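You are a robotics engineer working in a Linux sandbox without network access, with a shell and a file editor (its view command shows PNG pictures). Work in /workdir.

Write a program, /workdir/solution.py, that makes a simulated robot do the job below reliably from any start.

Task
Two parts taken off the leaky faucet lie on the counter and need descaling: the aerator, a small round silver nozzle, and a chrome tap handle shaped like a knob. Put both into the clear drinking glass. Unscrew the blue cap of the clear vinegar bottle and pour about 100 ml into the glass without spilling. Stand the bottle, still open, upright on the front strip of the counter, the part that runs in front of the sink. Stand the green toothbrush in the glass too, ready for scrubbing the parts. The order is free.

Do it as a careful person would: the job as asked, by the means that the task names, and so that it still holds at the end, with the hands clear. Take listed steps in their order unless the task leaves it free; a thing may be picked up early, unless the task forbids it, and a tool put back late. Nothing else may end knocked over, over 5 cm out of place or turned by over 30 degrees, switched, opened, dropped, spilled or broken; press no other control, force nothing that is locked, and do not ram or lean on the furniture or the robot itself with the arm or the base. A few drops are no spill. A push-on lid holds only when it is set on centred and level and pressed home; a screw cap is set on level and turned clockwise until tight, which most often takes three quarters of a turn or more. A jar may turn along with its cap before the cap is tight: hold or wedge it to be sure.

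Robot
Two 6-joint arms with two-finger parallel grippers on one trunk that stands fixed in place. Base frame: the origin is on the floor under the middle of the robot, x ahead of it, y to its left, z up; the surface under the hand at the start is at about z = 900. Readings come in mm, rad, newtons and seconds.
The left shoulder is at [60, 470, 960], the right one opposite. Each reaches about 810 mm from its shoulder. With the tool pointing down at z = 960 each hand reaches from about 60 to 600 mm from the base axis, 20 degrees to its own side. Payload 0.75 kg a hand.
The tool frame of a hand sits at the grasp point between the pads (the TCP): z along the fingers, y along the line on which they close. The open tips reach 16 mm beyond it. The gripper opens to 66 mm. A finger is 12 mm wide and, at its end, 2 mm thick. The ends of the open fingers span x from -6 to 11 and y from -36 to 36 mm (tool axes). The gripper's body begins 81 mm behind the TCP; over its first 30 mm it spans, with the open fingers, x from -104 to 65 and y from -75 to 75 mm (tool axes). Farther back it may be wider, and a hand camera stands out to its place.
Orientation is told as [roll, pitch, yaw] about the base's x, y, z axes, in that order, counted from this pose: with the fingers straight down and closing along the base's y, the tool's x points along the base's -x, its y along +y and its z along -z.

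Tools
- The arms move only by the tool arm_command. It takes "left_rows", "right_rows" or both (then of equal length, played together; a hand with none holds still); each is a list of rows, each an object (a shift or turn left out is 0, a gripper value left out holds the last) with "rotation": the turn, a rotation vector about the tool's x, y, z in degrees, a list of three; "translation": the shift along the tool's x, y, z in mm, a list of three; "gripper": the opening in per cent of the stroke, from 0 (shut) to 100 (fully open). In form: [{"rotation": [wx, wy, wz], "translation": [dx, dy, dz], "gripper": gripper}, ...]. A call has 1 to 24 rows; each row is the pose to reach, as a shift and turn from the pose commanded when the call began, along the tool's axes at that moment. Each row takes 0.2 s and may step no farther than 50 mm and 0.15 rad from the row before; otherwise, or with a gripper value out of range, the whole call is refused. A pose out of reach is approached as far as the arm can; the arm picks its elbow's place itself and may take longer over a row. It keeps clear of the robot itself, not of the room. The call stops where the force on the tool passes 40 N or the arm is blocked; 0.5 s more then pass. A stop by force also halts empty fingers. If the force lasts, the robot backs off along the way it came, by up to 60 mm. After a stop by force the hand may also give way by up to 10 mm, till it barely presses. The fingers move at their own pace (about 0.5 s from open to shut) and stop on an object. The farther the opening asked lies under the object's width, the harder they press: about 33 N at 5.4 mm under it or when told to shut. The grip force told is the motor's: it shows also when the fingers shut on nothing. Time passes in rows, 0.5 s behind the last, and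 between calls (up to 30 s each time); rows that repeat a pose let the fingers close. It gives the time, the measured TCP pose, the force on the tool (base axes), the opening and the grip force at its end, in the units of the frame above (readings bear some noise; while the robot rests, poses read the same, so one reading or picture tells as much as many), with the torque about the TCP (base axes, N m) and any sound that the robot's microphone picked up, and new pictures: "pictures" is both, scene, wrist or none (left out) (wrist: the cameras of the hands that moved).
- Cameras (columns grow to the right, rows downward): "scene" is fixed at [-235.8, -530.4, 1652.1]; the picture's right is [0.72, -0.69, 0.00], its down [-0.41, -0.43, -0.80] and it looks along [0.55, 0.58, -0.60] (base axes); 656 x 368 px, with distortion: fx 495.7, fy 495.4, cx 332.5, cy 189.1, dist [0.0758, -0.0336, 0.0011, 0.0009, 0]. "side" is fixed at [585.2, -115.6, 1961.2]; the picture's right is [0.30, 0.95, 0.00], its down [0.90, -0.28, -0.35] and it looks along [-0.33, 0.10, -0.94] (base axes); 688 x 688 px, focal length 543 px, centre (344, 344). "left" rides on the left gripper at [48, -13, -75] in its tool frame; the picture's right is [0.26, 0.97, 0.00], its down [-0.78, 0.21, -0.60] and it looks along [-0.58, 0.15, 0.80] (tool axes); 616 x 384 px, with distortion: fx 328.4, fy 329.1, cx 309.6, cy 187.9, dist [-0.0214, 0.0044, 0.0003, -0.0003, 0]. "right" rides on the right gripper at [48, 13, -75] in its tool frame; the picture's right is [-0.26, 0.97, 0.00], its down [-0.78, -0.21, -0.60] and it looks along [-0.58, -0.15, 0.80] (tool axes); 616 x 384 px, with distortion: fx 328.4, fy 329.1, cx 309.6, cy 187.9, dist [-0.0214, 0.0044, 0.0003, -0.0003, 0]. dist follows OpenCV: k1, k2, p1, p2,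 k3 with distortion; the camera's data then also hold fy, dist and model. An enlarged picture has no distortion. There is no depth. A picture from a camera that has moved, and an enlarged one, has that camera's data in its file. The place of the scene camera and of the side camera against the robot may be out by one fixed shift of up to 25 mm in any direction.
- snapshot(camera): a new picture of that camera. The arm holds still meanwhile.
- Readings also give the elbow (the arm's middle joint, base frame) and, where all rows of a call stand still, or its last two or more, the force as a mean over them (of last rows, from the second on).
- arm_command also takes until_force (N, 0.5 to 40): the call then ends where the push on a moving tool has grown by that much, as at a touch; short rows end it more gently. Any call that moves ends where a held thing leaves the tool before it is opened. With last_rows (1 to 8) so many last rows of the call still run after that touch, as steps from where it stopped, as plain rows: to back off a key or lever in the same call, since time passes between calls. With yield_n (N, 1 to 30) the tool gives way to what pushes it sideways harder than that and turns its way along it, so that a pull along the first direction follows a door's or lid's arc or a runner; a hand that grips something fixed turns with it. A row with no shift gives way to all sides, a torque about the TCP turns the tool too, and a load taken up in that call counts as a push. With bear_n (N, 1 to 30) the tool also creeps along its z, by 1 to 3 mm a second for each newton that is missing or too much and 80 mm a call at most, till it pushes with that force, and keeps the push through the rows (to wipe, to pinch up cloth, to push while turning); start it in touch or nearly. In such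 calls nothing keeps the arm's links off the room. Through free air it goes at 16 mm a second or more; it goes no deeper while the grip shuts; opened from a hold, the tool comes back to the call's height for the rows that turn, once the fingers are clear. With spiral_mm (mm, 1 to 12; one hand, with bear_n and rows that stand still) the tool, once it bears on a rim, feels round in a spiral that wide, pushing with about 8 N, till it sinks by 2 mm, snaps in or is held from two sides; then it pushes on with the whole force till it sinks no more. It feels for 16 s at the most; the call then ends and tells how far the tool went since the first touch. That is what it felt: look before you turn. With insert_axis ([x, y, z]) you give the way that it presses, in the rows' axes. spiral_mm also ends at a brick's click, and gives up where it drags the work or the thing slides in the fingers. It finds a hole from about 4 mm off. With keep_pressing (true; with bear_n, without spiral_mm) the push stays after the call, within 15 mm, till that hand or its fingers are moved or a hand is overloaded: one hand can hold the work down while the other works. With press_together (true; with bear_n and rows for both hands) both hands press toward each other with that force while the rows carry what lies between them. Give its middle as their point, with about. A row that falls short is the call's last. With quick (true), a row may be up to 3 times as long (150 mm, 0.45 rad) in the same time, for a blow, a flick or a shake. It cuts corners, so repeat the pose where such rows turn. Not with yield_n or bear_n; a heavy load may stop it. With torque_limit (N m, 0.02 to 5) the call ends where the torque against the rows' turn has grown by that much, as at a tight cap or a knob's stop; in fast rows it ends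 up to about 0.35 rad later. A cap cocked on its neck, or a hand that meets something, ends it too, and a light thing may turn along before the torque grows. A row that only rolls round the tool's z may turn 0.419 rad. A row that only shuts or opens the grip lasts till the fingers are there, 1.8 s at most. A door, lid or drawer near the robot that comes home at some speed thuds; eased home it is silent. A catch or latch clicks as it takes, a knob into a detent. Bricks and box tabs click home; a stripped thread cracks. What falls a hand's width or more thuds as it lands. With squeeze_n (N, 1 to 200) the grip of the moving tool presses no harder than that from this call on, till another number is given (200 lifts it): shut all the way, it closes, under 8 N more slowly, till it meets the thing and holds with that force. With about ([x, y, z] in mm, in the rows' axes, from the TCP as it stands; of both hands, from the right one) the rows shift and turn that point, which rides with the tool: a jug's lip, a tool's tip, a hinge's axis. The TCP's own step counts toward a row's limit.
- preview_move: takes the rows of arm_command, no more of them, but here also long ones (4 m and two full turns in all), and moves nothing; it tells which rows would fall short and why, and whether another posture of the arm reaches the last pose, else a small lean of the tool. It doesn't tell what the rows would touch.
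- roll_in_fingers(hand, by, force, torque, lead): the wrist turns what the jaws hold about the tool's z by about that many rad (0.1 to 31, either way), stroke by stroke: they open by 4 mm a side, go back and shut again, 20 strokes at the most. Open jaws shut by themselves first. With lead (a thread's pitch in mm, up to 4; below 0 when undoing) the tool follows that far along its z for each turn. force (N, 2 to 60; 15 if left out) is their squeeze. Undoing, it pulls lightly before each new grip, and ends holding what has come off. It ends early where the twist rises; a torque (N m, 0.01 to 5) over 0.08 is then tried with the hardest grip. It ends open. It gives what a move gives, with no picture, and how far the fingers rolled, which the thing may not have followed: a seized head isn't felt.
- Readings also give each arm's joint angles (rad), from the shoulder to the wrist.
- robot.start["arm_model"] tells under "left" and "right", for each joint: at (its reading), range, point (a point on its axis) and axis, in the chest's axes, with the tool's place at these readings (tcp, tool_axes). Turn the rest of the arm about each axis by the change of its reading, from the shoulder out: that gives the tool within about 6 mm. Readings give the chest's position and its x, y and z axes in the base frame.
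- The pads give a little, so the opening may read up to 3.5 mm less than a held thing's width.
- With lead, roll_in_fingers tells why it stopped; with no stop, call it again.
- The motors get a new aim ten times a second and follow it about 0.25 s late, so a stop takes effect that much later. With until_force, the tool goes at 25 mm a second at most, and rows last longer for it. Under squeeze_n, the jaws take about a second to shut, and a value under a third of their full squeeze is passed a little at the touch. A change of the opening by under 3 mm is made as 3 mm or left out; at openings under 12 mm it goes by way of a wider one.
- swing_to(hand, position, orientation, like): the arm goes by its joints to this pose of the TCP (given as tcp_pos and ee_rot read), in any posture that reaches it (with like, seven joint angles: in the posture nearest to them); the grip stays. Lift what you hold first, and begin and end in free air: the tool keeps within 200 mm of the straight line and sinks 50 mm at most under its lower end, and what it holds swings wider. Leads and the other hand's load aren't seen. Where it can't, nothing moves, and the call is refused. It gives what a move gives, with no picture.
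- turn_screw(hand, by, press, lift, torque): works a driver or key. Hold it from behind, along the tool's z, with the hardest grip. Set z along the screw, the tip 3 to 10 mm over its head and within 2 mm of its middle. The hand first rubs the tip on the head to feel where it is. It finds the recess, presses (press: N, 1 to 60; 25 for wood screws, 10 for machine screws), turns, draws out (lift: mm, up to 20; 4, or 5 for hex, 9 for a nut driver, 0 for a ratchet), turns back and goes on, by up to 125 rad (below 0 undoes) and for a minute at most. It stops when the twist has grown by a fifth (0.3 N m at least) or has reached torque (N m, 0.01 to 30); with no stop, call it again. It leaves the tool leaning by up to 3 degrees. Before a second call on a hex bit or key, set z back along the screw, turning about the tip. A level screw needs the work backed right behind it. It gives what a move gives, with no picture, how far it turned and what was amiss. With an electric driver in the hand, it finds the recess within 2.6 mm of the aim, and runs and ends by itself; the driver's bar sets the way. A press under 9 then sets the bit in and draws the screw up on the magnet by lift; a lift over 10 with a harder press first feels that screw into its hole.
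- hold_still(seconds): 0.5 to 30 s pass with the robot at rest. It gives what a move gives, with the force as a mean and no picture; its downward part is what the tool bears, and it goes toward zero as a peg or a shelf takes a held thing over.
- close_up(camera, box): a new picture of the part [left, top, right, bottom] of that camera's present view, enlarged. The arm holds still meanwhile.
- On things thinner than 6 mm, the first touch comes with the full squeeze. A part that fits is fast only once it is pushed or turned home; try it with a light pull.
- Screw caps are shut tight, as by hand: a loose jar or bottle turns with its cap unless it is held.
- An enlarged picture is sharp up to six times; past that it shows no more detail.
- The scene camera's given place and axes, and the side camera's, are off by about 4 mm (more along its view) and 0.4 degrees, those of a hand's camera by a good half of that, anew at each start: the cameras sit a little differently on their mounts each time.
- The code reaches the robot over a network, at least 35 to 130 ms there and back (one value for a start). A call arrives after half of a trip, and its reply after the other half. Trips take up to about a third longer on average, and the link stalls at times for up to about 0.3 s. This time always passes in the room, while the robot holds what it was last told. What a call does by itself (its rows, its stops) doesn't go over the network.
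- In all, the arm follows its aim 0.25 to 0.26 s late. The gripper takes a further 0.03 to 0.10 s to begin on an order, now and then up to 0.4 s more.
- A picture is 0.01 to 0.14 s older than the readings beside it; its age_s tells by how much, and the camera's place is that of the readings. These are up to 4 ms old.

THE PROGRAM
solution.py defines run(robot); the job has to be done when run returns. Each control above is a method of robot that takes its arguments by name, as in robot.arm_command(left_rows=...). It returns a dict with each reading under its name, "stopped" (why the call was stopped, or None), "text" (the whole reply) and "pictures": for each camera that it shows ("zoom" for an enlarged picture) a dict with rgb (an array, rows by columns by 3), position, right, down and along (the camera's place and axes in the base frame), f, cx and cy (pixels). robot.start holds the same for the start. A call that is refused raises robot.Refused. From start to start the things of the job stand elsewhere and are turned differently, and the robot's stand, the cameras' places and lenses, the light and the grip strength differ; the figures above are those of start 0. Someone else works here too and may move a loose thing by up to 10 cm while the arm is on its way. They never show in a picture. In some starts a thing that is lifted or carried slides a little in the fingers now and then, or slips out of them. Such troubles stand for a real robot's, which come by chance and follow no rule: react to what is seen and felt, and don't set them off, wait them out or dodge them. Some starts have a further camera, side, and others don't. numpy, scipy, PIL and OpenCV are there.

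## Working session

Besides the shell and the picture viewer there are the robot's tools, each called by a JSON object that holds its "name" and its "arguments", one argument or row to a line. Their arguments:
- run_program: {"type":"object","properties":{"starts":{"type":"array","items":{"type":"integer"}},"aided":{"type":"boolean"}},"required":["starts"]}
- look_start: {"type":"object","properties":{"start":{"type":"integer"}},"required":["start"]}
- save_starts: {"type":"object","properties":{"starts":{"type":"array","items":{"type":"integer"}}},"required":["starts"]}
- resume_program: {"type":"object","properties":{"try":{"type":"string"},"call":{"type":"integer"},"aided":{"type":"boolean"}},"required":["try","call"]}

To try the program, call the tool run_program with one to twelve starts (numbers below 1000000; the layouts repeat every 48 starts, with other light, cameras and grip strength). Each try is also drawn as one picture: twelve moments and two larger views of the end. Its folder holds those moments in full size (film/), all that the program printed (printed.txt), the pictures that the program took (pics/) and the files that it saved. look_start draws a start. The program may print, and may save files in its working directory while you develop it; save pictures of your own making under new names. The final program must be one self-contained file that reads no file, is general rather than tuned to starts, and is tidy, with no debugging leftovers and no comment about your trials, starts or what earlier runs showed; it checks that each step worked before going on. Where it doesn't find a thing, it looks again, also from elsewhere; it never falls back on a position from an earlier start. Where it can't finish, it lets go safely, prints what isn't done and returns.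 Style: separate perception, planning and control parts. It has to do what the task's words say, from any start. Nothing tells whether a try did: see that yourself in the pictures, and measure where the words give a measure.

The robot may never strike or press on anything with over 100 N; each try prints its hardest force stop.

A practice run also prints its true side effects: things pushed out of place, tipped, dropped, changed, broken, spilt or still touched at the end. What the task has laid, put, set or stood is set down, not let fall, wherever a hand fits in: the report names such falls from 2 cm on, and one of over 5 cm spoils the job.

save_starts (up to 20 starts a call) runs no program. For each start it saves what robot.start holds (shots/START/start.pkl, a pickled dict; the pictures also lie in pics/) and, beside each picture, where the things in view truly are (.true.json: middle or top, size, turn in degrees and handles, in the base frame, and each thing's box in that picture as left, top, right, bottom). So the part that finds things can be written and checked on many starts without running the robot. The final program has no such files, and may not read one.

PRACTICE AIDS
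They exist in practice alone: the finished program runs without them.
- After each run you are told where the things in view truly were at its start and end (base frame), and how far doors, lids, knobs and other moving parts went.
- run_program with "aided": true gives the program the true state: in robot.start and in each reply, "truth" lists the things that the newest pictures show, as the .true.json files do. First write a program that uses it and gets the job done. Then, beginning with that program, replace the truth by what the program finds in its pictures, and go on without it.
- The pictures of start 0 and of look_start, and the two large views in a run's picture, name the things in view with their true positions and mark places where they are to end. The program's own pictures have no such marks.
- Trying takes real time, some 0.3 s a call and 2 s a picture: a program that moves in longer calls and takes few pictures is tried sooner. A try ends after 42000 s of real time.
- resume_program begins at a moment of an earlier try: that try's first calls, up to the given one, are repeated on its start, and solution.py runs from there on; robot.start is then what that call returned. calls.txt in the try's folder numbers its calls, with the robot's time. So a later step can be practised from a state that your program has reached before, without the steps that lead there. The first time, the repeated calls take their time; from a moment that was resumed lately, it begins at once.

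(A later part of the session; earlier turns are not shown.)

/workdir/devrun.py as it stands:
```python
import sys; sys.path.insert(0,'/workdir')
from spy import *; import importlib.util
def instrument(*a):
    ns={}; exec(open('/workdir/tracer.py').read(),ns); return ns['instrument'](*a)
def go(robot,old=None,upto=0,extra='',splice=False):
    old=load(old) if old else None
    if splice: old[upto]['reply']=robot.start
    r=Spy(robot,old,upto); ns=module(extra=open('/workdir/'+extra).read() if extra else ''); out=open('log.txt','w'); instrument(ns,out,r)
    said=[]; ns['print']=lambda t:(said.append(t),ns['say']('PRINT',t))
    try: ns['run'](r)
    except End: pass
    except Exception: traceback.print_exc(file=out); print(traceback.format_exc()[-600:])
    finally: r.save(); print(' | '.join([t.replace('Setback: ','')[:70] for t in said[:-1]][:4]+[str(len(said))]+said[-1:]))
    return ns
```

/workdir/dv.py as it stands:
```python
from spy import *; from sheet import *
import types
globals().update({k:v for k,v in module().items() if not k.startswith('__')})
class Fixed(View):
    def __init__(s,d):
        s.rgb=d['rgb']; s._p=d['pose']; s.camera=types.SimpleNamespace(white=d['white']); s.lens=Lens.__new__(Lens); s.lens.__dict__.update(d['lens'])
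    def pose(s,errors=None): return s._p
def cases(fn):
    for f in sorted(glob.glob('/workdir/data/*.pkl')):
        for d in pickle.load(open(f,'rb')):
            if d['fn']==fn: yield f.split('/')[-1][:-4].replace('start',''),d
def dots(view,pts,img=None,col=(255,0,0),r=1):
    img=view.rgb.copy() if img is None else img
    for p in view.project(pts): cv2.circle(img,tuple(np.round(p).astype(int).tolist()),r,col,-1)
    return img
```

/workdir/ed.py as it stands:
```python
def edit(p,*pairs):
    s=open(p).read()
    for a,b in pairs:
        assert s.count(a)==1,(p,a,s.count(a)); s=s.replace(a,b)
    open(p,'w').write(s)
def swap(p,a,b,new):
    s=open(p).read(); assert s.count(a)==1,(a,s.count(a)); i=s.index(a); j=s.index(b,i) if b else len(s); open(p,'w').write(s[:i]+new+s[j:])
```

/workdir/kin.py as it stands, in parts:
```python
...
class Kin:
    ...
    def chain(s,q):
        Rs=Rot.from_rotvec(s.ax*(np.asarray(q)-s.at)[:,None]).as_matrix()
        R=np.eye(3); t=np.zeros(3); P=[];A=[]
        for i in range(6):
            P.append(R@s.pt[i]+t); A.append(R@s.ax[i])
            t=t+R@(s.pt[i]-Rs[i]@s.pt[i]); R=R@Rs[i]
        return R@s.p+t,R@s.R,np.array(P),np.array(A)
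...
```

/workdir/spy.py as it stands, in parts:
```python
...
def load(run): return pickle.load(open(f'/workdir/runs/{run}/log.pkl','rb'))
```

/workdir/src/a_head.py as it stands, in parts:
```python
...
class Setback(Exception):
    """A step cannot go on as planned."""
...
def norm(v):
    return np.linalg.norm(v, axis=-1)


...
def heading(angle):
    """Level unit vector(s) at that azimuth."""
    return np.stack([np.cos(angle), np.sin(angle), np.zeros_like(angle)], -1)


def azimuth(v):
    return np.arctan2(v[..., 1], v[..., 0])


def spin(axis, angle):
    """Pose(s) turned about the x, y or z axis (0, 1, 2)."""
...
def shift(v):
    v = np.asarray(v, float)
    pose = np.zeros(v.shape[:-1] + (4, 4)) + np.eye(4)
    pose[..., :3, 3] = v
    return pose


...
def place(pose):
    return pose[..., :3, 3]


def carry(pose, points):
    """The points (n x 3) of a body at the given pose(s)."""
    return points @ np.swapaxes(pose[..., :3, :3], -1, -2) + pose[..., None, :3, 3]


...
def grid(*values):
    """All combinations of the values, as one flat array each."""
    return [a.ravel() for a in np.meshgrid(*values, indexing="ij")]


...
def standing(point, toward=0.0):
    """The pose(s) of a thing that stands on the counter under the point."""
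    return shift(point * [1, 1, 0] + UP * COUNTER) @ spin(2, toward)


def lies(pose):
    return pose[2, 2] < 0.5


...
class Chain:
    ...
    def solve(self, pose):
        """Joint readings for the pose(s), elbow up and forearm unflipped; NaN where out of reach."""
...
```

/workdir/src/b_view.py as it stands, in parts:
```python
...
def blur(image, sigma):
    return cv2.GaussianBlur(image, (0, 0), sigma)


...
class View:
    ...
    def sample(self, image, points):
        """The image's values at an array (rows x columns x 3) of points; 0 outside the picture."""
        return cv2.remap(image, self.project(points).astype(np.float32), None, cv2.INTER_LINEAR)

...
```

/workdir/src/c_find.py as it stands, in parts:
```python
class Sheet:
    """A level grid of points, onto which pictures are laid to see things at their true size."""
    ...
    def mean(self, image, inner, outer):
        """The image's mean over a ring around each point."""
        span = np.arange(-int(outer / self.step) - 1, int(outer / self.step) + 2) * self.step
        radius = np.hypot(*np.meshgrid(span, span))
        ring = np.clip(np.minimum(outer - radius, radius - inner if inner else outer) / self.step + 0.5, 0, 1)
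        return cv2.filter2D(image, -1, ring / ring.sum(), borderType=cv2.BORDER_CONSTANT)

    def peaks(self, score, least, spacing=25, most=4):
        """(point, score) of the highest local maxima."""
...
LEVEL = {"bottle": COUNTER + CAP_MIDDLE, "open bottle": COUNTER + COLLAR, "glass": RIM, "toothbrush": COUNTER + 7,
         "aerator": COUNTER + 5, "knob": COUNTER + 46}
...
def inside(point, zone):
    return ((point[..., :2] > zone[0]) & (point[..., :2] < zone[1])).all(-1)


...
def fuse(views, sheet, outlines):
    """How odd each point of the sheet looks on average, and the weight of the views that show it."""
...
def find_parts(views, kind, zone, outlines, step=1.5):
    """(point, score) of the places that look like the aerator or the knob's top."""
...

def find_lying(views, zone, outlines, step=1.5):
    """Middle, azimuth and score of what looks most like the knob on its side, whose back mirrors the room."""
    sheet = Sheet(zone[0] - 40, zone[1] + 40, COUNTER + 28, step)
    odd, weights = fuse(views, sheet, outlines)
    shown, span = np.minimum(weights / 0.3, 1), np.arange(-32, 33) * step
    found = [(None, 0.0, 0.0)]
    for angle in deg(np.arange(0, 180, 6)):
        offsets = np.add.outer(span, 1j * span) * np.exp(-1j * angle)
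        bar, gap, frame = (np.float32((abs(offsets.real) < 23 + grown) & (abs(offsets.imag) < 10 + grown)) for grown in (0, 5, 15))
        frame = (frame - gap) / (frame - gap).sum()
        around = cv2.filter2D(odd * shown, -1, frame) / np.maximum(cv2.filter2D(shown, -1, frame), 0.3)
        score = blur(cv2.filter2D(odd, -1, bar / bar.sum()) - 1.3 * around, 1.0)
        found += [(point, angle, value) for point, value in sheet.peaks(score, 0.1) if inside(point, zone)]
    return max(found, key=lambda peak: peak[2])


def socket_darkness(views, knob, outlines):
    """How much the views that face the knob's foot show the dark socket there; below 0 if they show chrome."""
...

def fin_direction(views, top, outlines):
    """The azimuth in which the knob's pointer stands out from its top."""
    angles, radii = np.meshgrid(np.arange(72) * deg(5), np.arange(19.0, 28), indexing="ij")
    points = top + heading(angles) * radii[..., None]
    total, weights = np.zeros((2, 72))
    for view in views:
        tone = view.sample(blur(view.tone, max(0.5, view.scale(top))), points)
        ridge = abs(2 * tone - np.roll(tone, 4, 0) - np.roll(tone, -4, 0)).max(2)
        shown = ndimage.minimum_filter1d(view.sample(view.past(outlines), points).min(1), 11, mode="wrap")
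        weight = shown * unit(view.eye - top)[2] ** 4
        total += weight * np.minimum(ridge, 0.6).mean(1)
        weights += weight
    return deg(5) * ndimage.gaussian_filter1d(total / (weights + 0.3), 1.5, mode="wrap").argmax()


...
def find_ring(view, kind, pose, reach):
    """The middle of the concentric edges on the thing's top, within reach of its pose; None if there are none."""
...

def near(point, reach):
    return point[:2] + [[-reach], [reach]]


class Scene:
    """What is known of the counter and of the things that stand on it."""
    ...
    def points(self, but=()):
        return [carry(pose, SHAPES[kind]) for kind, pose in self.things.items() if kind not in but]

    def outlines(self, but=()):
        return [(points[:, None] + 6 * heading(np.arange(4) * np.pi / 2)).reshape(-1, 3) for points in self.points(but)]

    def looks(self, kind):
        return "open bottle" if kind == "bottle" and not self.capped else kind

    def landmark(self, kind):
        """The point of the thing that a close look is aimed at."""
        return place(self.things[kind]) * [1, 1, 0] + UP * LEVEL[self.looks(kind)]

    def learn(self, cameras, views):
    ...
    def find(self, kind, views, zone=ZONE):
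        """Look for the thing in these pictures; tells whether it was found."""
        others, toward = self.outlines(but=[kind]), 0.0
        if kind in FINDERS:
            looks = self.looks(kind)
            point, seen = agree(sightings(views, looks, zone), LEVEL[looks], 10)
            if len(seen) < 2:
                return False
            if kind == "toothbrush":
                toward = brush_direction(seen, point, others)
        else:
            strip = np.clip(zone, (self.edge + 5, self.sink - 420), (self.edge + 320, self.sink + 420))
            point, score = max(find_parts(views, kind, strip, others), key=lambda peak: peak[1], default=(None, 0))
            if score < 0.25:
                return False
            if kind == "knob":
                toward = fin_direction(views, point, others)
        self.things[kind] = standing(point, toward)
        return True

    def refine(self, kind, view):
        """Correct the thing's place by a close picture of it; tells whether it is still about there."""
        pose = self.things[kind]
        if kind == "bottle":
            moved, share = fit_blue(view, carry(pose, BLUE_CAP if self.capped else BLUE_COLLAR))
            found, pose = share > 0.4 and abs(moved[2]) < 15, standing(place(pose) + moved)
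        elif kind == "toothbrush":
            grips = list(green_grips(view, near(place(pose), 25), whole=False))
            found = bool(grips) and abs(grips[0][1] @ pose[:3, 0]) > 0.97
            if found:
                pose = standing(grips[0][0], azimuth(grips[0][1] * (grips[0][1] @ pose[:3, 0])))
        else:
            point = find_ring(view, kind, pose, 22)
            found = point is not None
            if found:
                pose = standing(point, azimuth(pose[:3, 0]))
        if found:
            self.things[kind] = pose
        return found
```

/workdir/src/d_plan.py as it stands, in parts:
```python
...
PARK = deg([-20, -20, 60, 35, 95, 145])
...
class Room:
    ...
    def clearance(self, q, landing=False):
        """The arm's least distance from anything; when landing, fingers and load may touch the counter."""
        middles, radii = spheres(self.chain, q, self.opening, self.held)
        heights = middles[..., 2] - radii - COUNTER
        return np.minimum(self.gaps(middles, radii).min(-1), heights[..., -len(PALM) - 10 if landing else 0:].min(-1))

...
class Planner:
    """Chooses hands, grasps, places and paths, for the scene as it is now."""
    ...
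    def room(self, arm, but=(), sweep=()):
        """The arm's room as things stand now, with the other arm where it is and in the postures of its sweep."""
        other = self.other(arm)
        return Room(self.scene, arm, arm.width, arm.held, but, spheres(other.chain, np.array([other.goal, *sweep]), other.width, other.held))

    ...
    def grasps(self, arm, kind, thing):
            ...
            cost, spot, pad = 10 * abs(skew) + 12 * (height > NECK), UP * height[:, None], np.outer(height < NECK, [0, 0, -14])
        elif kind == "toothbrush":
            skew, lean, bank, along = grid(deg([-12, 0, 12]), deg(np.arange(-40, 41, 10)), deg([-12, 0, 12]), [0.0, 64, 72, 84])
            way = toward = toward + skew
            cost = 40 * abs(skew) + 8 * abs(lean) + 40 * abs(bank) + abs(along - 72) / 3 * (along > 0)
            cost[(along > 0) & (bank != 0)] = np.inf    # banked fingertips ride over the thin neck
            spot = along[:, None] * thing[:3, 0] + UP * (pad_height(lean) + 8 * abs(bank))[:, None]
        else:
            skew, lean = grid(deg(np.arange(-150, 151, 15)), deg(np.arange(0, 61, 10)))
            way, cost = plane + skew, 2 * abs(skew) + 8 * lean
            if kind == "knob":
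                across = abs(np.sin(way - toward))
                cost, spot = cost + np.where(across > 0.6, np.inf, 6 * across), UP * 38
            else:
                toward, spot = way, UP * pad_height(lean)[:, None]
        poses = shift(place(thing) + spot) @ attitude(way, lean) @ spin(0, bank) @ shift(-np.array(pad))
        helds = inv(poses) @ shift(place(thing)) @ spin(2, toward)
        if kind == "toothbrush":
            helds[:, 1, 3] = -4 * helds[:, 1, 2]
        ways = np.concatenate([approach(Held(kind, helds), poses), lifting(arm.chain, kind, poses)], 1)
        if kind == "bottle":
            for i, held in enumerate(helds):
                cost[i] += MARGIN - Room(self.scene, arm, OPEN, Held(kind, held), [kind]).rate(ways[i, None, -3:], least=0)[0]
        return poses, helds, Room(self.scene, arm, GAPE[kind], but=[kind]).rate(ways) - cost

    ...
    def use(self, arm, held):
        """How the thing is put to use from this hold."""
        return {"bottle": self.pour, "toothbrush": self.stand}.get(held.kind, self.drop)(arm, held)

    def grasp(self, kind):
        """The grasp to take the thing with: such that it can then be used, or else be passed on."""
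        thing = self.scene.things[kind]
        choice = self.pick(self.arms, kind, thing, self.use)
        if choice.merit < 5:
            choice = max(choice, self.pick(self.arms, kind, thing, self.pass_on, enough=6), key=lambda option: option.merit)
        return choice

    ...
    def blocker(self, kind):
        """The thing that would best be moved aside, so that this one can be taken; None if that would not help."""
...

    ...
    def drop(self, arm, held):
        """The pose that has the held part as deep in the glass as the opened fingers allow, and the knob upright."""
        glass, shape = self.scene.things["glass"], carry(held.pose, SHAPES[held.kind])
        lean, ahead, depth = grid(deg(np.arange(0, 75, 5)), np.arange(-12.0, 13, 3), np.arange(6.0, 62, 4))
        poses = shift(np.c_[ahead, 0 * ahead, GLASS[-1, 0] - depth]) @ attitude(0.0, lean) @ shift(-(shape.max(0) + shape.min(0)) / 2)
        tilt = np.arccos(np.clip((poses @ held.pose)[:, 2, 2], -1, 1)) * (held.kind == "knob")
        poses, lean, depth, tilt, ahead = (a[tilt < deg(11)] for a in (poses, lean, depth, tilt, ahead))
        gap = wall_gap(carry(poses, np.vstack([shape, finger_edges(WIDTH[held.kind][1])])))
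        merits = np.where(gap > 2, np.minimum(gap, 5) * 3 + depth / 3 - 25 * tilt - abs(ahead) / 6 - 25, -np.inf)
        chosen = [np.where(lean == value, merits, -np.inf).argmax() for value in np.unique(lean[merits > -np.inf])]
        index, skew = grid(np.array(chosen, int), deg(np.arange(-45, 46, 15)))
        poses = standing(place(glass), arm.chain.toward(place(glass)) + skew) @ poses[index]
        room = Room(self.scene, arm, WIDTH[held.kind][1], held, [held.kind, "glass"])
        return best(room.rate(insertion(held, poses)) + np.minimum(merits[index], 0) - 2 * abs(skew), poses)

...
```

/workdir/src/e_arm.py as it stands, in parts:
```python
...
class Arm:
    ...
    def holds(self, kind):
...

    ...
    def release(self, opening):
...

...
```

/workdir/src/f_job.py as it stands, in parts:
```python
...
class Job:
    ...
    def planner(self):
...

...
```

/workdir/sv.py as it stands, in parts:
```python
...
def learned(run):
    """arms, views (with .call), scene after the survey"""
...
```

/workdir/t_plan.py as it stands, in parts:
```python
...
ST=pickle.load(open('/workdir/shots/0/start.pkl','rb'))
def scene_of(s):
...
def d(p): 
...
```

View /workdir/v/a.png

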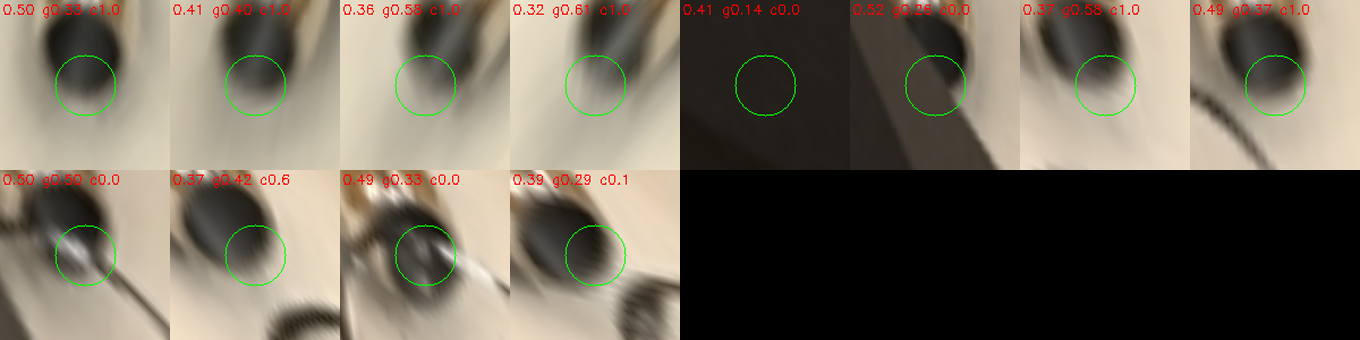

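```bash
cd /workdir && export OMP_NUM_THREADS=1 OPENBLAS_NUM_THREADS=1 && python - <<'E'
from ed import *
swap('src/c_find.py','def find_lying(','def fin_direction(','''def find_lying(views, zone, outlines, step=1.5):
    """Middle, azimuth and score of what looks most like the knob on its side, whose back mirrors the room."""
    sheet = Sheet(zone[0] - 40, zone[1] + 40, COUNTER + 30, step)
    odd, weights = fuse(views, sheet, outlines)
    odd, shown, span = odd ** 3, np.minimum(weights / 0.3, 1), np.arange(-32, 33) * step
    found = [(None, 0.0, 0.0)]
    for angle in deg(np.arange(0, 180, 6)):
        offsets = np.add.outer(span, 1j * span) * np.exp(-1j * angle)
        bar, gap, frame = (np.float32((abs(offsets.real) < 23 + grown) & (abs(offsets.imag) < 10 + grown)) for grown in (0, 5, 15))
        frame = (frame - gap) / (frame - gap).sum()
        around = cv2.filter2D(odd * shown, -1, frame) / np.maximum(cv2.filter2D(shown, -1, frame), 0.3)
        score = blur(cv2.filter2D(odd, -1, bar / bar.sum()) - 1.3 * around, 1.0)
        found += [(point, angle, value) for point, value in sheet.peaks(score, 0.1) if inside(point, zone)]
    return max(found, key=lambda peak: peak[2])


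''')
E
cat > t_lie1.py <<'E'
from dv import *
import sys
for f in sorted(glob.glob('lie/%s.pkl'%(sys.argv[1:] or '*')[0])):
  D=pickle.load(open(f,'rb')); sc=Scene(); sc.things=D['views'][0]['things']; sc.things.pop('knob',None)
  far=[Fixed(d) for d in D['views'] if not d['zoom']]
  Z=np.array([(D['edge']+5,D['sink']-420),(D['edge']+320,D['sink']+420.)]); o=[]
  for vs in (far[:18],far[18:36],far[:9],far[9:18]):
    if not vs: continue
    p,a,s=find_lying(vs,Z,sc.outlines()); st=max([x[1] for x in find_parts(vs,'knob',Z,sc.outlines())],default=0); o.append('%s %.0f %.2f/%.2f'%(p[:2].round() if p is not None else None,np.degrees(a),s,st))
  print(f,' | '.join(o))
E
python t_lie1.py; cat > t_lie3.py <<'E'
from sv import *
seen=set();o=[]
for f in sorted(glob.glob('runs/03[235]_*/log.pkl'))[::-1]:
    run=f.split('/')[1]; s=int(run.split('start')[1])
    if s in seen: continue
    seen.add(s); arms,V,sc=learned(run); vs=list(V.values())[:18]; Z=np.array([(sc.edge+5,sc.sink-420),(sc.edge+320,sc.sink+420.)]); out=sc.outlines(['knob'])
    p,a,l=find_lying(vs,Z,out); st=max([x[1] for x in find_parts(vs,'knob',Z,out)],default=0)
    o.append('%d:%.2f/%.2f%s'%(s,l,st,'' if p is None or norm((p-place(sc.things['knob']))[:2])<40 else '@%s'%(p[:2]-[sc.edge,sc.sink]).round()))
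print(*o)
E
timeout 560 python t_lie3.py
```

```text
lie/26.pkl [540.  72.] 12 0.69/0.00 | [541.  72.] 12 0.67/0.00 | [541.  75.] 18 0.60/0.38 | [538.  69.] 12 0.54/0.30
36:0.52/0.61 34:0.43/0.56 33:0.48/0.55 31:0.34/0.41 30:0.49/0.65 29:0.48/0.59 28:0.36/0.52 26:0.50/0.59 67:0.63/0.71 66:0.38/0.59 25:0.47/0.44 24:0.36/0.49 22:0.48/0.58 21:0.48/0.58 20:0.43/0.59 17:0.31/0.54 16:0.32/0.43 13:0.42/0.53 8:0.36/0.45@[259. 385.] 71:0.52/0.57 62:0.46/0.69 6:0.41/0.52 15:0.35/0.52 12:0.36/0.32 10:0.45/0.69
```

```bash
cd /workdir && export OMP_NUM_THREADS=1 OPENBLAS_NUM_THREADS=1 && python - <<'E'
from ed import *
edit('src/c_find.py',
('''        return place(self.things[kind]) * [1, 1, 0] + UP * LEVEL[self.looks(kind)]
''','''        pose = self.things[kind]
        return carry(pose, KNOB_BACK).mean(0) if lies(pose) else place(pose) * [1, 1, 0] + UP * LEVEL[self.looks(kind)]
'''),
('''            if score < 0.25:
                return False
''','''            if kind == "knob":
                middle, along, fallen = find_lying(views, strip, others)
                if fallen > max(score + 0.15, 0.4):
                    self.things[kind] = standing(middle, along) @ LYING
                    return True
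            if score < 0.25:
                return False
'''),
('''        else:
            point = find_ring(view, kind, pose, 22)
''','''        elif lies(pose):
            found = (view.sample(view.odd, carry(pose, KNOB_BACK)[None]) > 0.15).mean() > 0.7
        else:
            point = find_ring(view, kind, pose, 22)
'''),
('''

def near(point''','''KNOB_BACK = np.stack(grid([-14.0], [-6, 0, 6], np.arange(6, 43, 3)), -1)     # its upper side, as it lies


def near(point'''))
edit('src/d_plan.py',
('''        else:
            skew, lean = grid(deg(np.arange(-150, 151, 15)), deg(np.arange(0, 61, 10)))
''','''        elif lies(thing):       # it may go into the glass either way up, so each end is tried as its top
            thing = thing @ inv(LYING)
            flip, skew, lean = grid([0, np.pi], deg([-10, 0, 10]), deg(np.arange(-40, 11, 10)))
            toward = azimuth(thing[:3, 0]) + flip
            way, cost, spot = toward + skew, 30 * abs(skew), heading(toward) * 9 + UP * 13
        else:
            skew, lean = grid(deg(np.arange(-150, 151, 15)), deg(np.arange(0, 61, 10)))
'''))
E
grep -n "def grasps" -A42 src/d_plan.py | sed -n 1,6p
```

```text
244:    def grasps(self, arm, kind, thing):
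245-        """Tool poses that take the thing, what each then holds, and their merits."""
246-        plane, toward, pad, bank = arm.chain.toward(place(thing)), azimuth(thing[:3, 0]), PAD, 0.0
247-        if kind == "bottle":
248-            skew, lean, height = grid(deg(np.arange(-48, 49, 8)), [np.pi / 2], [120, NECK + 3])
249-            way = toward = plane + skew
```

```bash
cd /workdir && export OMP_NUM_THREADS=1 OPENBLAS_NUM_THREADS=1 && python - <<'E'
from ed import *
edit('src/d_plan.py',
('''        plane, toward, pad, bank = arm''','''        posture = LYING if lies(thing) else np.eye(4)
        thing = thing @ inv(posture)
        plane, toward, pad, bank = arm'''),
('''        elif lies(thing):       # it may go into the glass either way up, so each end is tried as its top
            thing = thing @ inv(LYING)
            flip, skew, lean = grid([0, np.pi], deg([-10, 0, 10]), deg(np.arange(-40, 11, 10)))
            toward = azimuth(thing[:3, 0]) + flip
''','''        elif posture is LYING:      # it may go into the glass either way up, so each end is tried as its top
            flip, skew, lean = grid([0, np.pi], deg([-10, 0, 10]), deg(np.arange(-40, 1, 10)))
            toward = toward + flip
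'''),
('''@ shift(place(thing)) @ spin(2, toward)
''','''@ shift(place(thing)) @ spin(2, toward) @ posture
'''),
('''grid(deg(np.arange(0, 75, 5)), np.arange(-12.0, 13, 3), np.arange(6.0, 62, 4))''','''grid(deg(np.arange(0, 91, 5)), np.arange(-12.0, 13, 3), np.arange(2.0, 62, 4))'''))
E
cat > t_lie4.py <<'E'
from t_plan import *
for s in range(int(sys.argv[1]),int(sys.argv[2])):
    sc=scene_of(s); rng=np.random.default_rng(s); k=place(sc.things.pop('knob')); del sc.things['aerator']; g=place(sc.things['glass']); sc.capped=False
    while 1:
        p=k+(g-k)*rng.uniform(0,1.2)+np.r_[rng.normal(0,50,2),0]; T=standing(p,rng.uniform(0,7))@LYING; P=carry(T,SHAPES['knob'])
        gap=cKDTree(np.vstack(sc.points())[:,:2]).query(P[:,:2])[0].min()
        if gap>3 and sc.edge+30<p[0]<sc.edge+260: break
    sc.things['knob']=T
    r=types.SimpleNamespace(start=ST); arms=[Arm(r,h) for h in('left','right')]
    for a in arms: a.goal=a.q=PARK
    P=Planner(sc,arms); t=time.time(); ch=P.grasp('knob')
    if ch.pose is None: print(s,'NONE gap %.0f'%gap,'glass %.0f'%norm((p-g)[:2]),P.blocker('knob'),end=' | '); continue
    arm,pose,held=ch.pose; o=P.use(arm,held)
    print(s,arm.hand[0],'%.0f'%ch.merit,d(pose),'use %.0f'%o.merit,'' if o.pose is None else d(o.pose)[-6:]+' z%.0f'%carry(o.pose@held.pose,SHAPES['knob'])[:,2].min(),end=' | ',flush=True)
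E
timeout 560 python t_lie4.py 0 48
```

```text
0 r 40 az-179 lean-30 use 14 lean50 z981 | 1 NONE gap 25 glass 81 None | 2 r 43 az-143 lean-30 use 16 lean55 z982 | 3 r 41 az-116 lean-30 use 15 lean55 z982 | 4 NONE gap 4 glass 76 None | 5 NONE gap 16 glass 70 None | 6 r 41 az-210 lean-30 use 15 lean55 z982 | 7 r 41 az-90 lean-30 use 15 lean55 z982 | 8 r 40 az-224 lean-30 use 14 lean55 z982 | 9 r 38 az-48 lean-30 use 14 lean50 z981 | 10 r 22 az-224 lean-20 use 10 lean60 z981 | 11 r 20 az-158 lean-40 use 13 lean50 z980 | 12 r 43 az-108 lean-30 use 16 lean55 z982 | 13 r 7 az-75 lean-40 use 3 lean60 z979 | 14 r 40 az-195 lean-30 use 15 lean55 z982 | 15 r 9 az-152 lean-40 use 13 lean50 z980 | 16 l 3 az76 lean-40 use 2 lean50 z980 | 17 r 24 az-65 lean-40 use 18 lean50 z983 | 18 r 19 az-147 lean-30 use -2 lean70 z980 | 19 NONE gap 4 glass 64 None | 20 NONE gap 5 glass 113 bottle | 21 r 28 az-125 lean-40 use 13 lean50 z980 | 22 r 41 az82 lean-30 use 16 lean55 z982 | 23 r 39 az-93 lean-40 use 19 lean50 z983 | 24 r 43 az-157 lean-30 use 16 lean55 z982 | 25 r 41 az-32 lean-30 use 15 lean55 z982 | 26 r 41 az-177 lean-30 use 15 lean55 z982 | 27 r 40 az-107 lean-30 use 14 lean55 z982 | 28 r 42 az-159 lean-30 use 15 lean55 z982 | 29 r 40 az-74 lean-30 use 14 lean50 z981 | 30 r 42 az-122 lean-30 use 15 lean55 z982 | 31 r 18 az-155 lean-40 use 13 lean50 z980 | 32 NONE gap 67 glass 138 bottle | 33 NONE gap 28 glass 87 None | 34 r 41 az-179 lean-30 use 15 lean55 z982 | 35 NONE gap 21 glass 92 bottle | 36 r 40 az-198 lean-30 use 15 lean55 z982 | 37 r 41 az-78 lean-30 use 16 lean55 z982 | 38 r 43 az-164 lean-30 use 16 lean55 z982 | 39 r 41 az-167 lean-30 use 15 lean55 z982 | 40 l 39 az-156 lean-40 use 18 lean50 z983 | 41 r 41 az-195 lean-30 use 16 lean60 z983 | 42 NONE gap 6 glass 65 bottle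 | 43 r -15 az-23 lean-20 use 8 lean60 z981 | 44 r 41 az-151 lean-30 use 14 lean50 z981 | 45 NONE gap 4 glass 57 None | 46 NONE gap 10 glass 65 None | 47 r 38 az-138 lean-40 use 19 lean50 z983 | 
```

```bash
cd /workdir && export OMP_NUM_THREADS=1 OPENBLAS_NUM_THREADS=1 && python - <<'E'
from ed import *
edit('src/d_plan.py',
('''            flip, skew, lean = grid([0, np.pi], deg([-10, 0, 10]), deg(np.arange(-40, 1, 10)))
''','''            flip, skew, lean, bank = grid([0, np.pi], deg([-10, 0, 10]), deg(np.arange(-40, 1, 10)), deg([-18, 0, 18]))
'''),
('''            way, cost, spot = toward + skew, 30 * abs(skew), heading(toward) * 9 + UP * 13
''','''            way, cost, spot = toward + skew, 30 * abs(skew) + 60 * abs(bank), heading(toward) * 9 + UP * (13 + 8 * abs(bank))[:, None]
'''))
E
timeout 560 python t_lie4.py 0 48 | tr '|' '\n' | grep NONE | tr '\n' '|'
cat > x_slip.py <<'E'

_take=Job.take; _slipped=[]
def _take2(self,kind):
    _take(self,kind)
    arm=next((a for a in self.arms if a.holds('knob')),None)
    if kind!='knob' or arm is None or _slipped: return
    _slipped.append(1); rng=np.random.default_rng(int(abs(place(arm.pose)[0]*100))); g=place(self.scene.things['glass']); k=place(arm.pose)
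    for _ in range(300):
        p=k+(g-k)*rng.uniform(0,1.1)+np.r_[rng.normal(0,50,2),0]; p[2]=COUNTER+rng.uniform(50,75)
        if not self.scene.edge+80<p[0]<self.scene.edge+220 or cKDTree(np.vstack(self.scene.points())[:,:2]).query(p[:2])[0]<70: continue
        T=shift(p)@spin(2,rng.uniform(0,7))@spin(rng.integers(2),deg(rng.choice([-1,1])*rng.uniform(45,70)))@shift((0,0,-24))@inv(arm.held.pose)
        q=arm.chain.solve(T)
        if np.isnan(q).any() or self.planner.room(arm).clearance(q)<15: continue
        try: self.go(arm,q)
        except NoPath: continue
        arm.release(66); raise Setback('made to slip at %s'%p.round())
Job.take=_take2
E
cat > solution.py <<'E'
import sys; sys.path.insert(0,'/workdir')
import devrun
def run(robot): devrun.go(robot,extra='x_slip.py')
E
```

```text
 4 NONE gap 4 glass 76 None | 19 NONE gap 4 glass 64 None | 20 NONE gap 5 glass 113 bottle | 42 NONE gap 6 glass 65 bottle | 45 NONE gap 4 glass 57 None | 46 NONE gap 10 glass 65 None |
```

{"name": "run_program", "arguments": {
  "starts": [37,38,39,42,43]
}}

```text
start 37: the program ran to its end; ended at 593 s after 486 calls; force stops 0; side effects: none; picture: runs/037_start37/film.png
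truly, at the start (base frame, mm): aerator middle [435.0, -351.0, 905.0], turned 78.0 degrees; glass middle [466.0, -28.0, 955.0], turned -39.0 degrees; cold tap handle middle [399.0, -242.0, 924.0], turned -111.0 degrees; vinegar bottle middle [456.0, 151.0, 1009.0], turned 138.0 degrees; counter front strip top [385.0, 0.0, 900.0], turned -90.0 degrees; toothbrush middle [436.0, 361.0, 908.0], turned -126.0 degrees; scrubbing brush middle [560.0, 417.0, 942.0], turned -87.0 degrees; vinegar bottle cap middle [456.0, 151.0, 1113.0], turned 138.0 degrees
truly, at the end (base frame, mm): aerator middle [478.0, -13.0, 928.0], turned 142.0 degrees; glass middle [466.0, -28.0, 955.0], turned -39.0 degrees; cold tap handle middle [467.0, -32.0, 940.0], turned 11.0 degrees; vinegar bottle middle [456.0, 205.0, 1009.0], turned 138.0 degrees; counter front strip top [385.0, 0.0, 900.0], turned -90.0 degrees; toothbrush middle [483.0, -43.0, 1011.0], turned -49.0 degrees
truly, parts that move: spout outlet turns from 0 (shut) to 0 (open) degrees: 0 at the start, 0 to 0 on the way, 0 at the end; swing spout turns from -60 (shut) to 60 (open) degrees: 17 at the start, 17 to 17 on the way, 17 at the end
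The glass holds about 105 ml. | made to slip at [ 363. -162.  954.]. | 3 | The job is done.

start 38: the program ran to its end; ended at 574 s after 472 calls; force stops 0; side effects: none; picture: runs/037_start38/film.png
truly, at the start (base frame, mm): aerator middle [505.0, -121.0, 905.0], turned 21.0 degrees; glass middle [480.0, -4.0, 955.0], turned 93.0 degrees; cold tap handle middle [401.0, -245.0, 924.0], turned -172.0 degrees; vinegar bottle middle [515.0, 100.0, 1009.0], turned -105.0 degrees; counter front strip top [485.0, -100.0, 900.0], turned -90.0 degrees; toothbrush middle [474.0, 212.0, 908.0], turned 169.0 degrees; scrubbing brush middle [660.0, 434.0, 942.0], turned -87.0 degrees; vinegar bottle cap middle [515.0, 100.0, 1113.0], turned -105.0 degrees
truly, at the end (base frame, mm): aerator middle [482.0, 11.0, 921.0], turned 35.0 degrees; glass middle [480.0, -4.0, 955.0], turned 93.0 degrees; cold tap handle middle [475.0, -9.0, 945.0], turned -33.0 degrees; vinegar bottle middle [504.0, 111.0, 1009.0], turned -108.0 degrees; counter front strip top [485.0, -100.0, 900.0], turned -90.0 degrees; toothbrush middle [472.0, 18.0, 1002.0], turned 138.0 degrees
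truly, parts that move: right sink cupboard door turns from 0 (shut) to 100 (open) degrees: 0 at the start, 0 to 0 on the way, 0 at the end; spout outlet turns from 0 (shut) to 0 (open) degrees: 0 at the start, 0 to 0 on the way, 0 at the end; left sink cupboard door turns from 0 (shut) to 100 (open) degrees: 0 at the start, 0 to 0 on the way, 0 at the end
The glass holds about 102 ml. | made to slip at [ 430. -115.  966.]. | 3 | The job is done.

start 39: the program ran to its end; ended at 718 s after 569 calls; force stops 0; side effects: none; picture: runs/037_start39/film.png
truly, at the start (base frame, mm): aerator middle [557.0, -303.0, 905.0], turned -161.0 degrees; glass middle [574.0, -180.0, 955.0], turned -104.0 degrees; cold tap handle middle [441.0, -237.0, 924.0], turned -129.0 degrees; vinegar bottle middle [477.0, 112.0, 1009.0], turned -33.0 degrees; counter front strip top [485.0, -100.0, 900.0], turned -90.0 degrees; toothbrush middle [389.0, 296.0, 908.0], turned -87.0 degrees; vinegar bottle cap middle [477.0, 112.0, 1113.0], turned -33.0 degrees; scrubbing brush middle [660.0, 453.0, 942.0], turned -87.0 degrees
truly, at the end (base frame, mm): aerator middle [560.0, -187.0, 921.0], turned -153.0 degrees; glass middle [574.0, -180.0, 955.0], turned -104.0 degrees; cold tap handle middle [572.0, -172.0, 948.0], turned -145.0 degrees; vinegar bottle middle [407.0, -128.0, 1009.0], turned -53.0 degrees; counter front strip top [485.0, -100.0, 900.0], turned -90.0 degrees; toothbrush middle [551.0, -194.0, 1021.0], turned -166.0 degrees
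truly, parts that move: top left unit drawer slides from 0 (shut) to 495 (open) mm: 0 at the start, 0 to 0 on the way, 0 at the end; second left unit drawer slides from 0 (shut) to 495 (open) mm: 0 at the start, 0 to 0 on the way, 0 at the end; spout outlet turns from 0 (shut) to 0 (open) degrees: 0 at the start, 0 to 0 on the way, 0 at the end; swing spout turns from -60 (shut) to 60 (open) degrees: 17 at the start, 17 to 17 on the way, 17 at the end; right sink cupboard door turns from 0 (shut) to 100 (open) degrees: 0 at the start, 0 to 0 on the way, 0 at the end
The glass holds about 114 ml. | made to slip at [ 482. -272.  953.]. | 3 | The job is done.

start 42: the program ran to its end; ended at 761 s after 547 calls; force stops 0; side effects: vinegar tipped; vinegar was dropped, not set down; picture: runs/037_start42/film.png
truly, at the start (base frame, mm): aerator middle [331.0, -201.0, 905.0], turned -88.0 degrees; glass middle [464.0, -86.0, 955.0], turned -148.0 degrees; cold tap handle middle [343.0, -289.0, 924.0], turned -163.0 degrees; vinegar bottle middle [376.0, 35.0, 1009.0], turned -93.0 degrees; counter front strip top [385.0, -100.0, 900.0], turned -90.0 degrees; toothbrush middle [390.0, 341.0, 908.0], turned 18.0 degrees; scrubbing brush middle [560.0, 408.0, 942.0], turned -87.0 degrees; vinegar bottle cap middle [376.0, 35.0, 1113.0], turned -93.0 degrees
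truly, at the end (base frame, mm): aerator middle [477.0, -77.0, 921.0], turned -82.0 degrees; glass middle [465.0, -86.0, 955.0], turned -148.0 degrees; cold tap handle middle [457.0, -91.0, 946.0], turned -139.0 degrees; vinegar bottle middle [351.0, -99.0, 933.0], turned -59.0 degrees; counter front strip top [385.0, -100.0, 900.0], turned -90.0 degrees; toothbrush middle [477.0, -107.0, 1011.0], turned -54.0 degrees
truly, parts that move: right sink cupboard door turns from 0 (shut) to 100 (open) degrees: 0 at the start, 0 to 0 on the way, 0 at the end; top left unit drawer slides from 0 (shut) to 495 (open) mm: 0 at the start, 0 to 0 on the way, 0 at the end; second left unit drawer slides from 0 (shut) to 495 (open) mm: 0 at the start, 0 to 0 on the way, 0 at the end
the left arm stopped: stopped in row 12 (left hand): the held thing le | the left arm stopped: stopped in row 14 (left hand): the held thing le | the left arm stopped: stopped in row 13 (left hand): the held thing le | the left hand has no hold on the cap. | 16 | Not done: unscrewing the cap; pouring the vinegar.

start 43: the program ran to its end; ended at 603 s after 489 calls; force stops 0; side effects: none; picture: runs/037_start43/film.png
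truly, at the start (base frame, mm): aerator middle [327.0, -221.0, 905.0], turned 151.0 degrees; glass middle [407.0, -75.0, 955.0], turned -164.0 degrees; cold tap handle middle [309.0, -328.0, 924.0], turned 59.0 degrees; vinegar bottle middle [451.0, 59.0, 1009.0], turned -118.0 degrees; counter front strip top [385.0, -50.0, 900.0], turned -90.0 degrees; toothbrush middle [321.0, 345.0, 908.0], turned 78.0 degrees; scrubbing brush middle [483.0, 403.0, 942.0], turned -87.0 degrees; vinegar bottle cap middle [451.0, 59.0, 1113.0], turned -118.0 degrees
truly, at the end (base frame, mm): aerator middle [418.0, -64.0, 921.0], turned 156.0 degrees; glass middle [407.0, -75.0, 955.0], turned -164.0 degrees; cold tap handle middle [403.0, -77.0, 946.0], turned 48.0 degrees; vinegar bottle middle [473.0, 179.0, 1009.0], turned -104.0 degrees; counter front strip top [385.0, -50.0, 900.0], turned -90.0 degrees; toothbrush middle [422.0, -94.0, 1011.0], turned -69.0 degrees
truly, parts that move: spout outlet turns from 0 (shut) to 0 (open) degrees: 0 at the start, 0 to 0 on the way, 0 at the end; swing spout turns from -60 (shut) to 60 (open) degrees: 17 at the start, 17 to 17 on the way, 17 at the end; right sink cupboard door turns from 0 (shut) to 100 (open) degrees: 0 at the start, 0 to 0 on the way, 0 at the end
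The glass holds about 111 ml. | made to slip at [ 356. -226.  959.]. | 3 | The job is done.
```

```bash
cd /workdir && sed -n '/uncap/,$p' runs/037_start42/log.txt | grep -v "swing" | cut -c1-150 | head -75; for s in 37 38 39 43; do grep -h "find knob\|refine knob" runs/037_start$s/log.txt | tail -4 | cut -c1-60 | tr -s ' ' | tr '\n' ' '; echo; done
```

```text
#58 uncap 
 #58 take bottle
  #59 grip R 66 ->  t=82 miss [1.8, -1.2, -0.7] w=66.1
  #64 trim R ->  t=89 miss [-0.8, -0.1, -0.1] w=66.1
   #65 fit_blue arr -> ([0.72, 2.46, 2.58] 0.7) 
  #65 refine bottle -> True P[376, 38, 900] yaw 0
  #66 follow R arr ->  t=91 miss [-1.2, 0.3, -0.2] w=66.1
  #69 trim R ->  t=94 miss [-0.2, -0.0, 1.3] w=66.1
   #70 fit_blue arr -> ([-0.15, -0.45, 2.84] 0.711) 
  #70 refine bottle -> True P[376, 37, 900] yaw 0
  #71 follow R arr ->  t=96 miss [-0.8, 0.6, -0.2] w=66.1
  #74 trim R ->  t=99 miss [-0.1, -0.2, 0.3] w=66.1
  #75 follow R arr ->  t=102 miss [0.8, -0.9, 0.7] w=66.1
  #76 grip R 0 ->  t=104 miss [0.7, -0.6, -0.1] w=54.6
  #77 follow R arr ->  t=104 miss [-0.1, 0.8, -3.8] w=54.6
  #78 follow R arr ->  t=106 miss [-0.3, 1.6, -2.4] w=54.6
 #79 follow R arr ->  t=108 miss [0.9, 0.4, -3.0] w=54.6
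 #80 follow R arr ->  t=110 miss [0.8, -0.3, -6.7] w=54.6
 #83 trim R ->  t=113 miss [1.0, -0.3, 0.7] w=54.6
 #84 grip L 50 ->  t=114 miss [4.6, 1.6, -2.2] w=50.0
 #86 trim L ->  t=118 miss [-0.1, 0.6, -0.5] w=50.0
 #87 fit_blue arr -> ([1.29, -3.23, 0.65] 0.978) 
 #88 follow L arr ->  t=120 miss [-0.2, -1.2, -0.8] w=50.0
 #89 trim L ->  t=121 miss [0.1, 0.0, -0.9] w=50.0
 #90 fit_blue arr -> ([0.08, -0.63, 0.98] 0.978) 
 #91 follow L arr ->  t=122 miss [-0.5, 1.3, -0.7] w=50.0
 #92 follow L arr ->  t=126 miss [0.5, -2.0, 0.3] w=50.0
 #93 follow L arr ->  t=128 miss [0.4, 0.1, 3.3] w=50.0
 #96 trim L ->  t=131 miss [1.1, 0.7, 0.0] w=50.0
 #97 grip L 0 ->  t=133 miss [1.0, 0.3, 1.5] w=29.7
 #99 follow L arr ->  t=142 miss [-1.5, 0.6, 4.6] w=29.7
  #101 follow L arr ->  t=144 miss [-1.1, -1.2, -1.4] w=29.7
 #102 comes_off R L -> False 
 #103 follow L arr ->  t=146 miss [2.3, -0.6, 4.0] w=30.1
 #104 grip L 50 ->  t=148 miss [2.1, -0.1, 0.7] w=50.0
 #107 follow L arr ->  t=158 miss [-0.5, -1.0, -1.4] w=50.0
 #108 follow L arr ->  t=159 miss [-0.2, 1.3, -1.5] w=50.0
 #111 trim L ->  t=162 miss [0.5, 0.5, 0.4] w=50.0
 #112 grip L 0 ->  t=163 miss [0.1, 0.3, -0.4] w=29.7
 !! follow Setback the left arm stopped: stopped in row 12 (left hand): the held thing left the tool; the commanded pose is now the measured one
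!! uncap Setback the left arm stopped: stopped in row 12 (left hand): the held thing left the tool; the commanded pose is now the measured one
PRINT Setback: the left arm stopped: stopped in row 12 (left hand): the held thing left the tool; the commanded pose is now the measured one.
#113 recover 
 #115 grip L 35 ->  t=170 miss [0.5, -0.2, 0.1] w=35.0
 #117 follow L arr ->  t=172 miss [-0.7, 0.1, 2.8] w=35.0
 #118 follow L arr ->  t=173 miss [0.7, 2.0, 3.6] w=35.0
 #120 follow R arr ->  t=176 miss [3.1, 0.7, -19.8] w=54.6
 #121 follow R arr ->  t=178 miss [2.0, 2.8, -19.4] w=54.6
 #122 follow R arr ->  t=179 miss [6.1, 3.6, -32.0] w=54.6
 !! follow Setback the right arm fell short of a pose
#124 uncap 
 #127 follow R arr ->  t=188 miss [-1.7, 1.4, -5.3] w=54.6
 #130 trim R ->  t=191 miss [-2.0, 0.9, 1.4] w=54.6
 #131 grip L 50 ->  t=192 miss [-0.8, 0.2, 2.5] w=50.0
 #136 trim L ->  t=199 miss [-1.6, 0.5, 1.6] w=50.0
 #137 fit_blue arr -> ([1.08, 6.69, 7.01] 0.922) 
 #138 follow L arr ->  t=200 miss [0.4, -0.2, 2.2] w=50.0
 #141 trim L ->  t=204 miss [-0.1, 0.1, 1.8] w=50.0
 #142 fit_blue arr -> ([-0.13, -0.52, 1.8] 0.967) 
 #143 follow L arr ->  t=205 miss [0.1, 0.6, -1.1] w=50.0
 #144 follow L arr ->  t=209 miss [0.1, -0.6, -0.3] w=50.0
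 #145 follow L arr ->  t=211 miss [0.8, 0.6, 2.7] w=50.0
 #148 trim L ->  t=214 miss [-0.2, -0.6, -0.2] w=50.0
 #149 grip L 0 ->  t=216 miss [-0.8, -1.0, 0.4] w=30.1
 !! follow Setback the left arm stopped: stopped in row 14 (left hand): the held thing left the tool; the commanded pose is now the measured one
!! uncap Setback the left arm stopped: stopped in row 14 (left hand): the held thing left the tool; the commanded pose is now the measured one
PRINT Setback: the left arm stopped: stopped in row 14 (left hand): the held thing left the tool; the commanded pose is now the measured one.
#150 recover 
 #152 grip L 35 ->  t=222 miss [0.0, 0.0, 0.0] w=35.0
 #154 follow L arr ->  t=225 miss [-0.1, 1.5, 4.4] w=35.0
 #155 follow L arr ->  t=226 miss [-0.5, 1.2, 4.4] w=35.0
#156 uncap 
 #161 trim R ->  t=235 miss [-0.1, 0.3, -2.1] w=54.6
 #162 grip L 50 ->  t=236 miss [-1.4, 0.2, 2.9] w=50.0
 #164 trim L ->  t=240 miss [-0.0, -0.1, -0.1] w=50.0
 #272 refine knob -> True P[401, -236, 900] yaw -115  #350 find knob ( ) -> True P[280, -213, 917] yaw 36  #354 refine knob -> True P[280, -213, 917] yaw 36  #358 refine knob -> True P[280, -213, 917] yaw 36 
 #275 refine knob -> True P[404, -245, 900] yaw 180  #353 find knob ( ) -> True P[440, -168, 917] yaw 120  #360 refine knob -> True P[440, -168, 917] yaw 120  #365 refine knob -> True P[440, -168, 917] yaw 120 
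 #326 refine knob -> True P[446, -233, 900] yaw -135  #399 find knob ( ) -> True P[456, -261, 900] yaw -150  #406 refine knob -> True P[459, -257, 900] yaw -150  #410 refine knob -> True P[460, -257, 900] yaw -150 
 #281 refine knob -> True P[307, -333, 900] yaw 55  #356 find knob ( ) -> True P[355, -237, 900] yaw 110  #363 refine knob -> True P[354, -236, 900] yaw 110  #367 refine knob -> True P[355, -236, 900] yaw 110 
```

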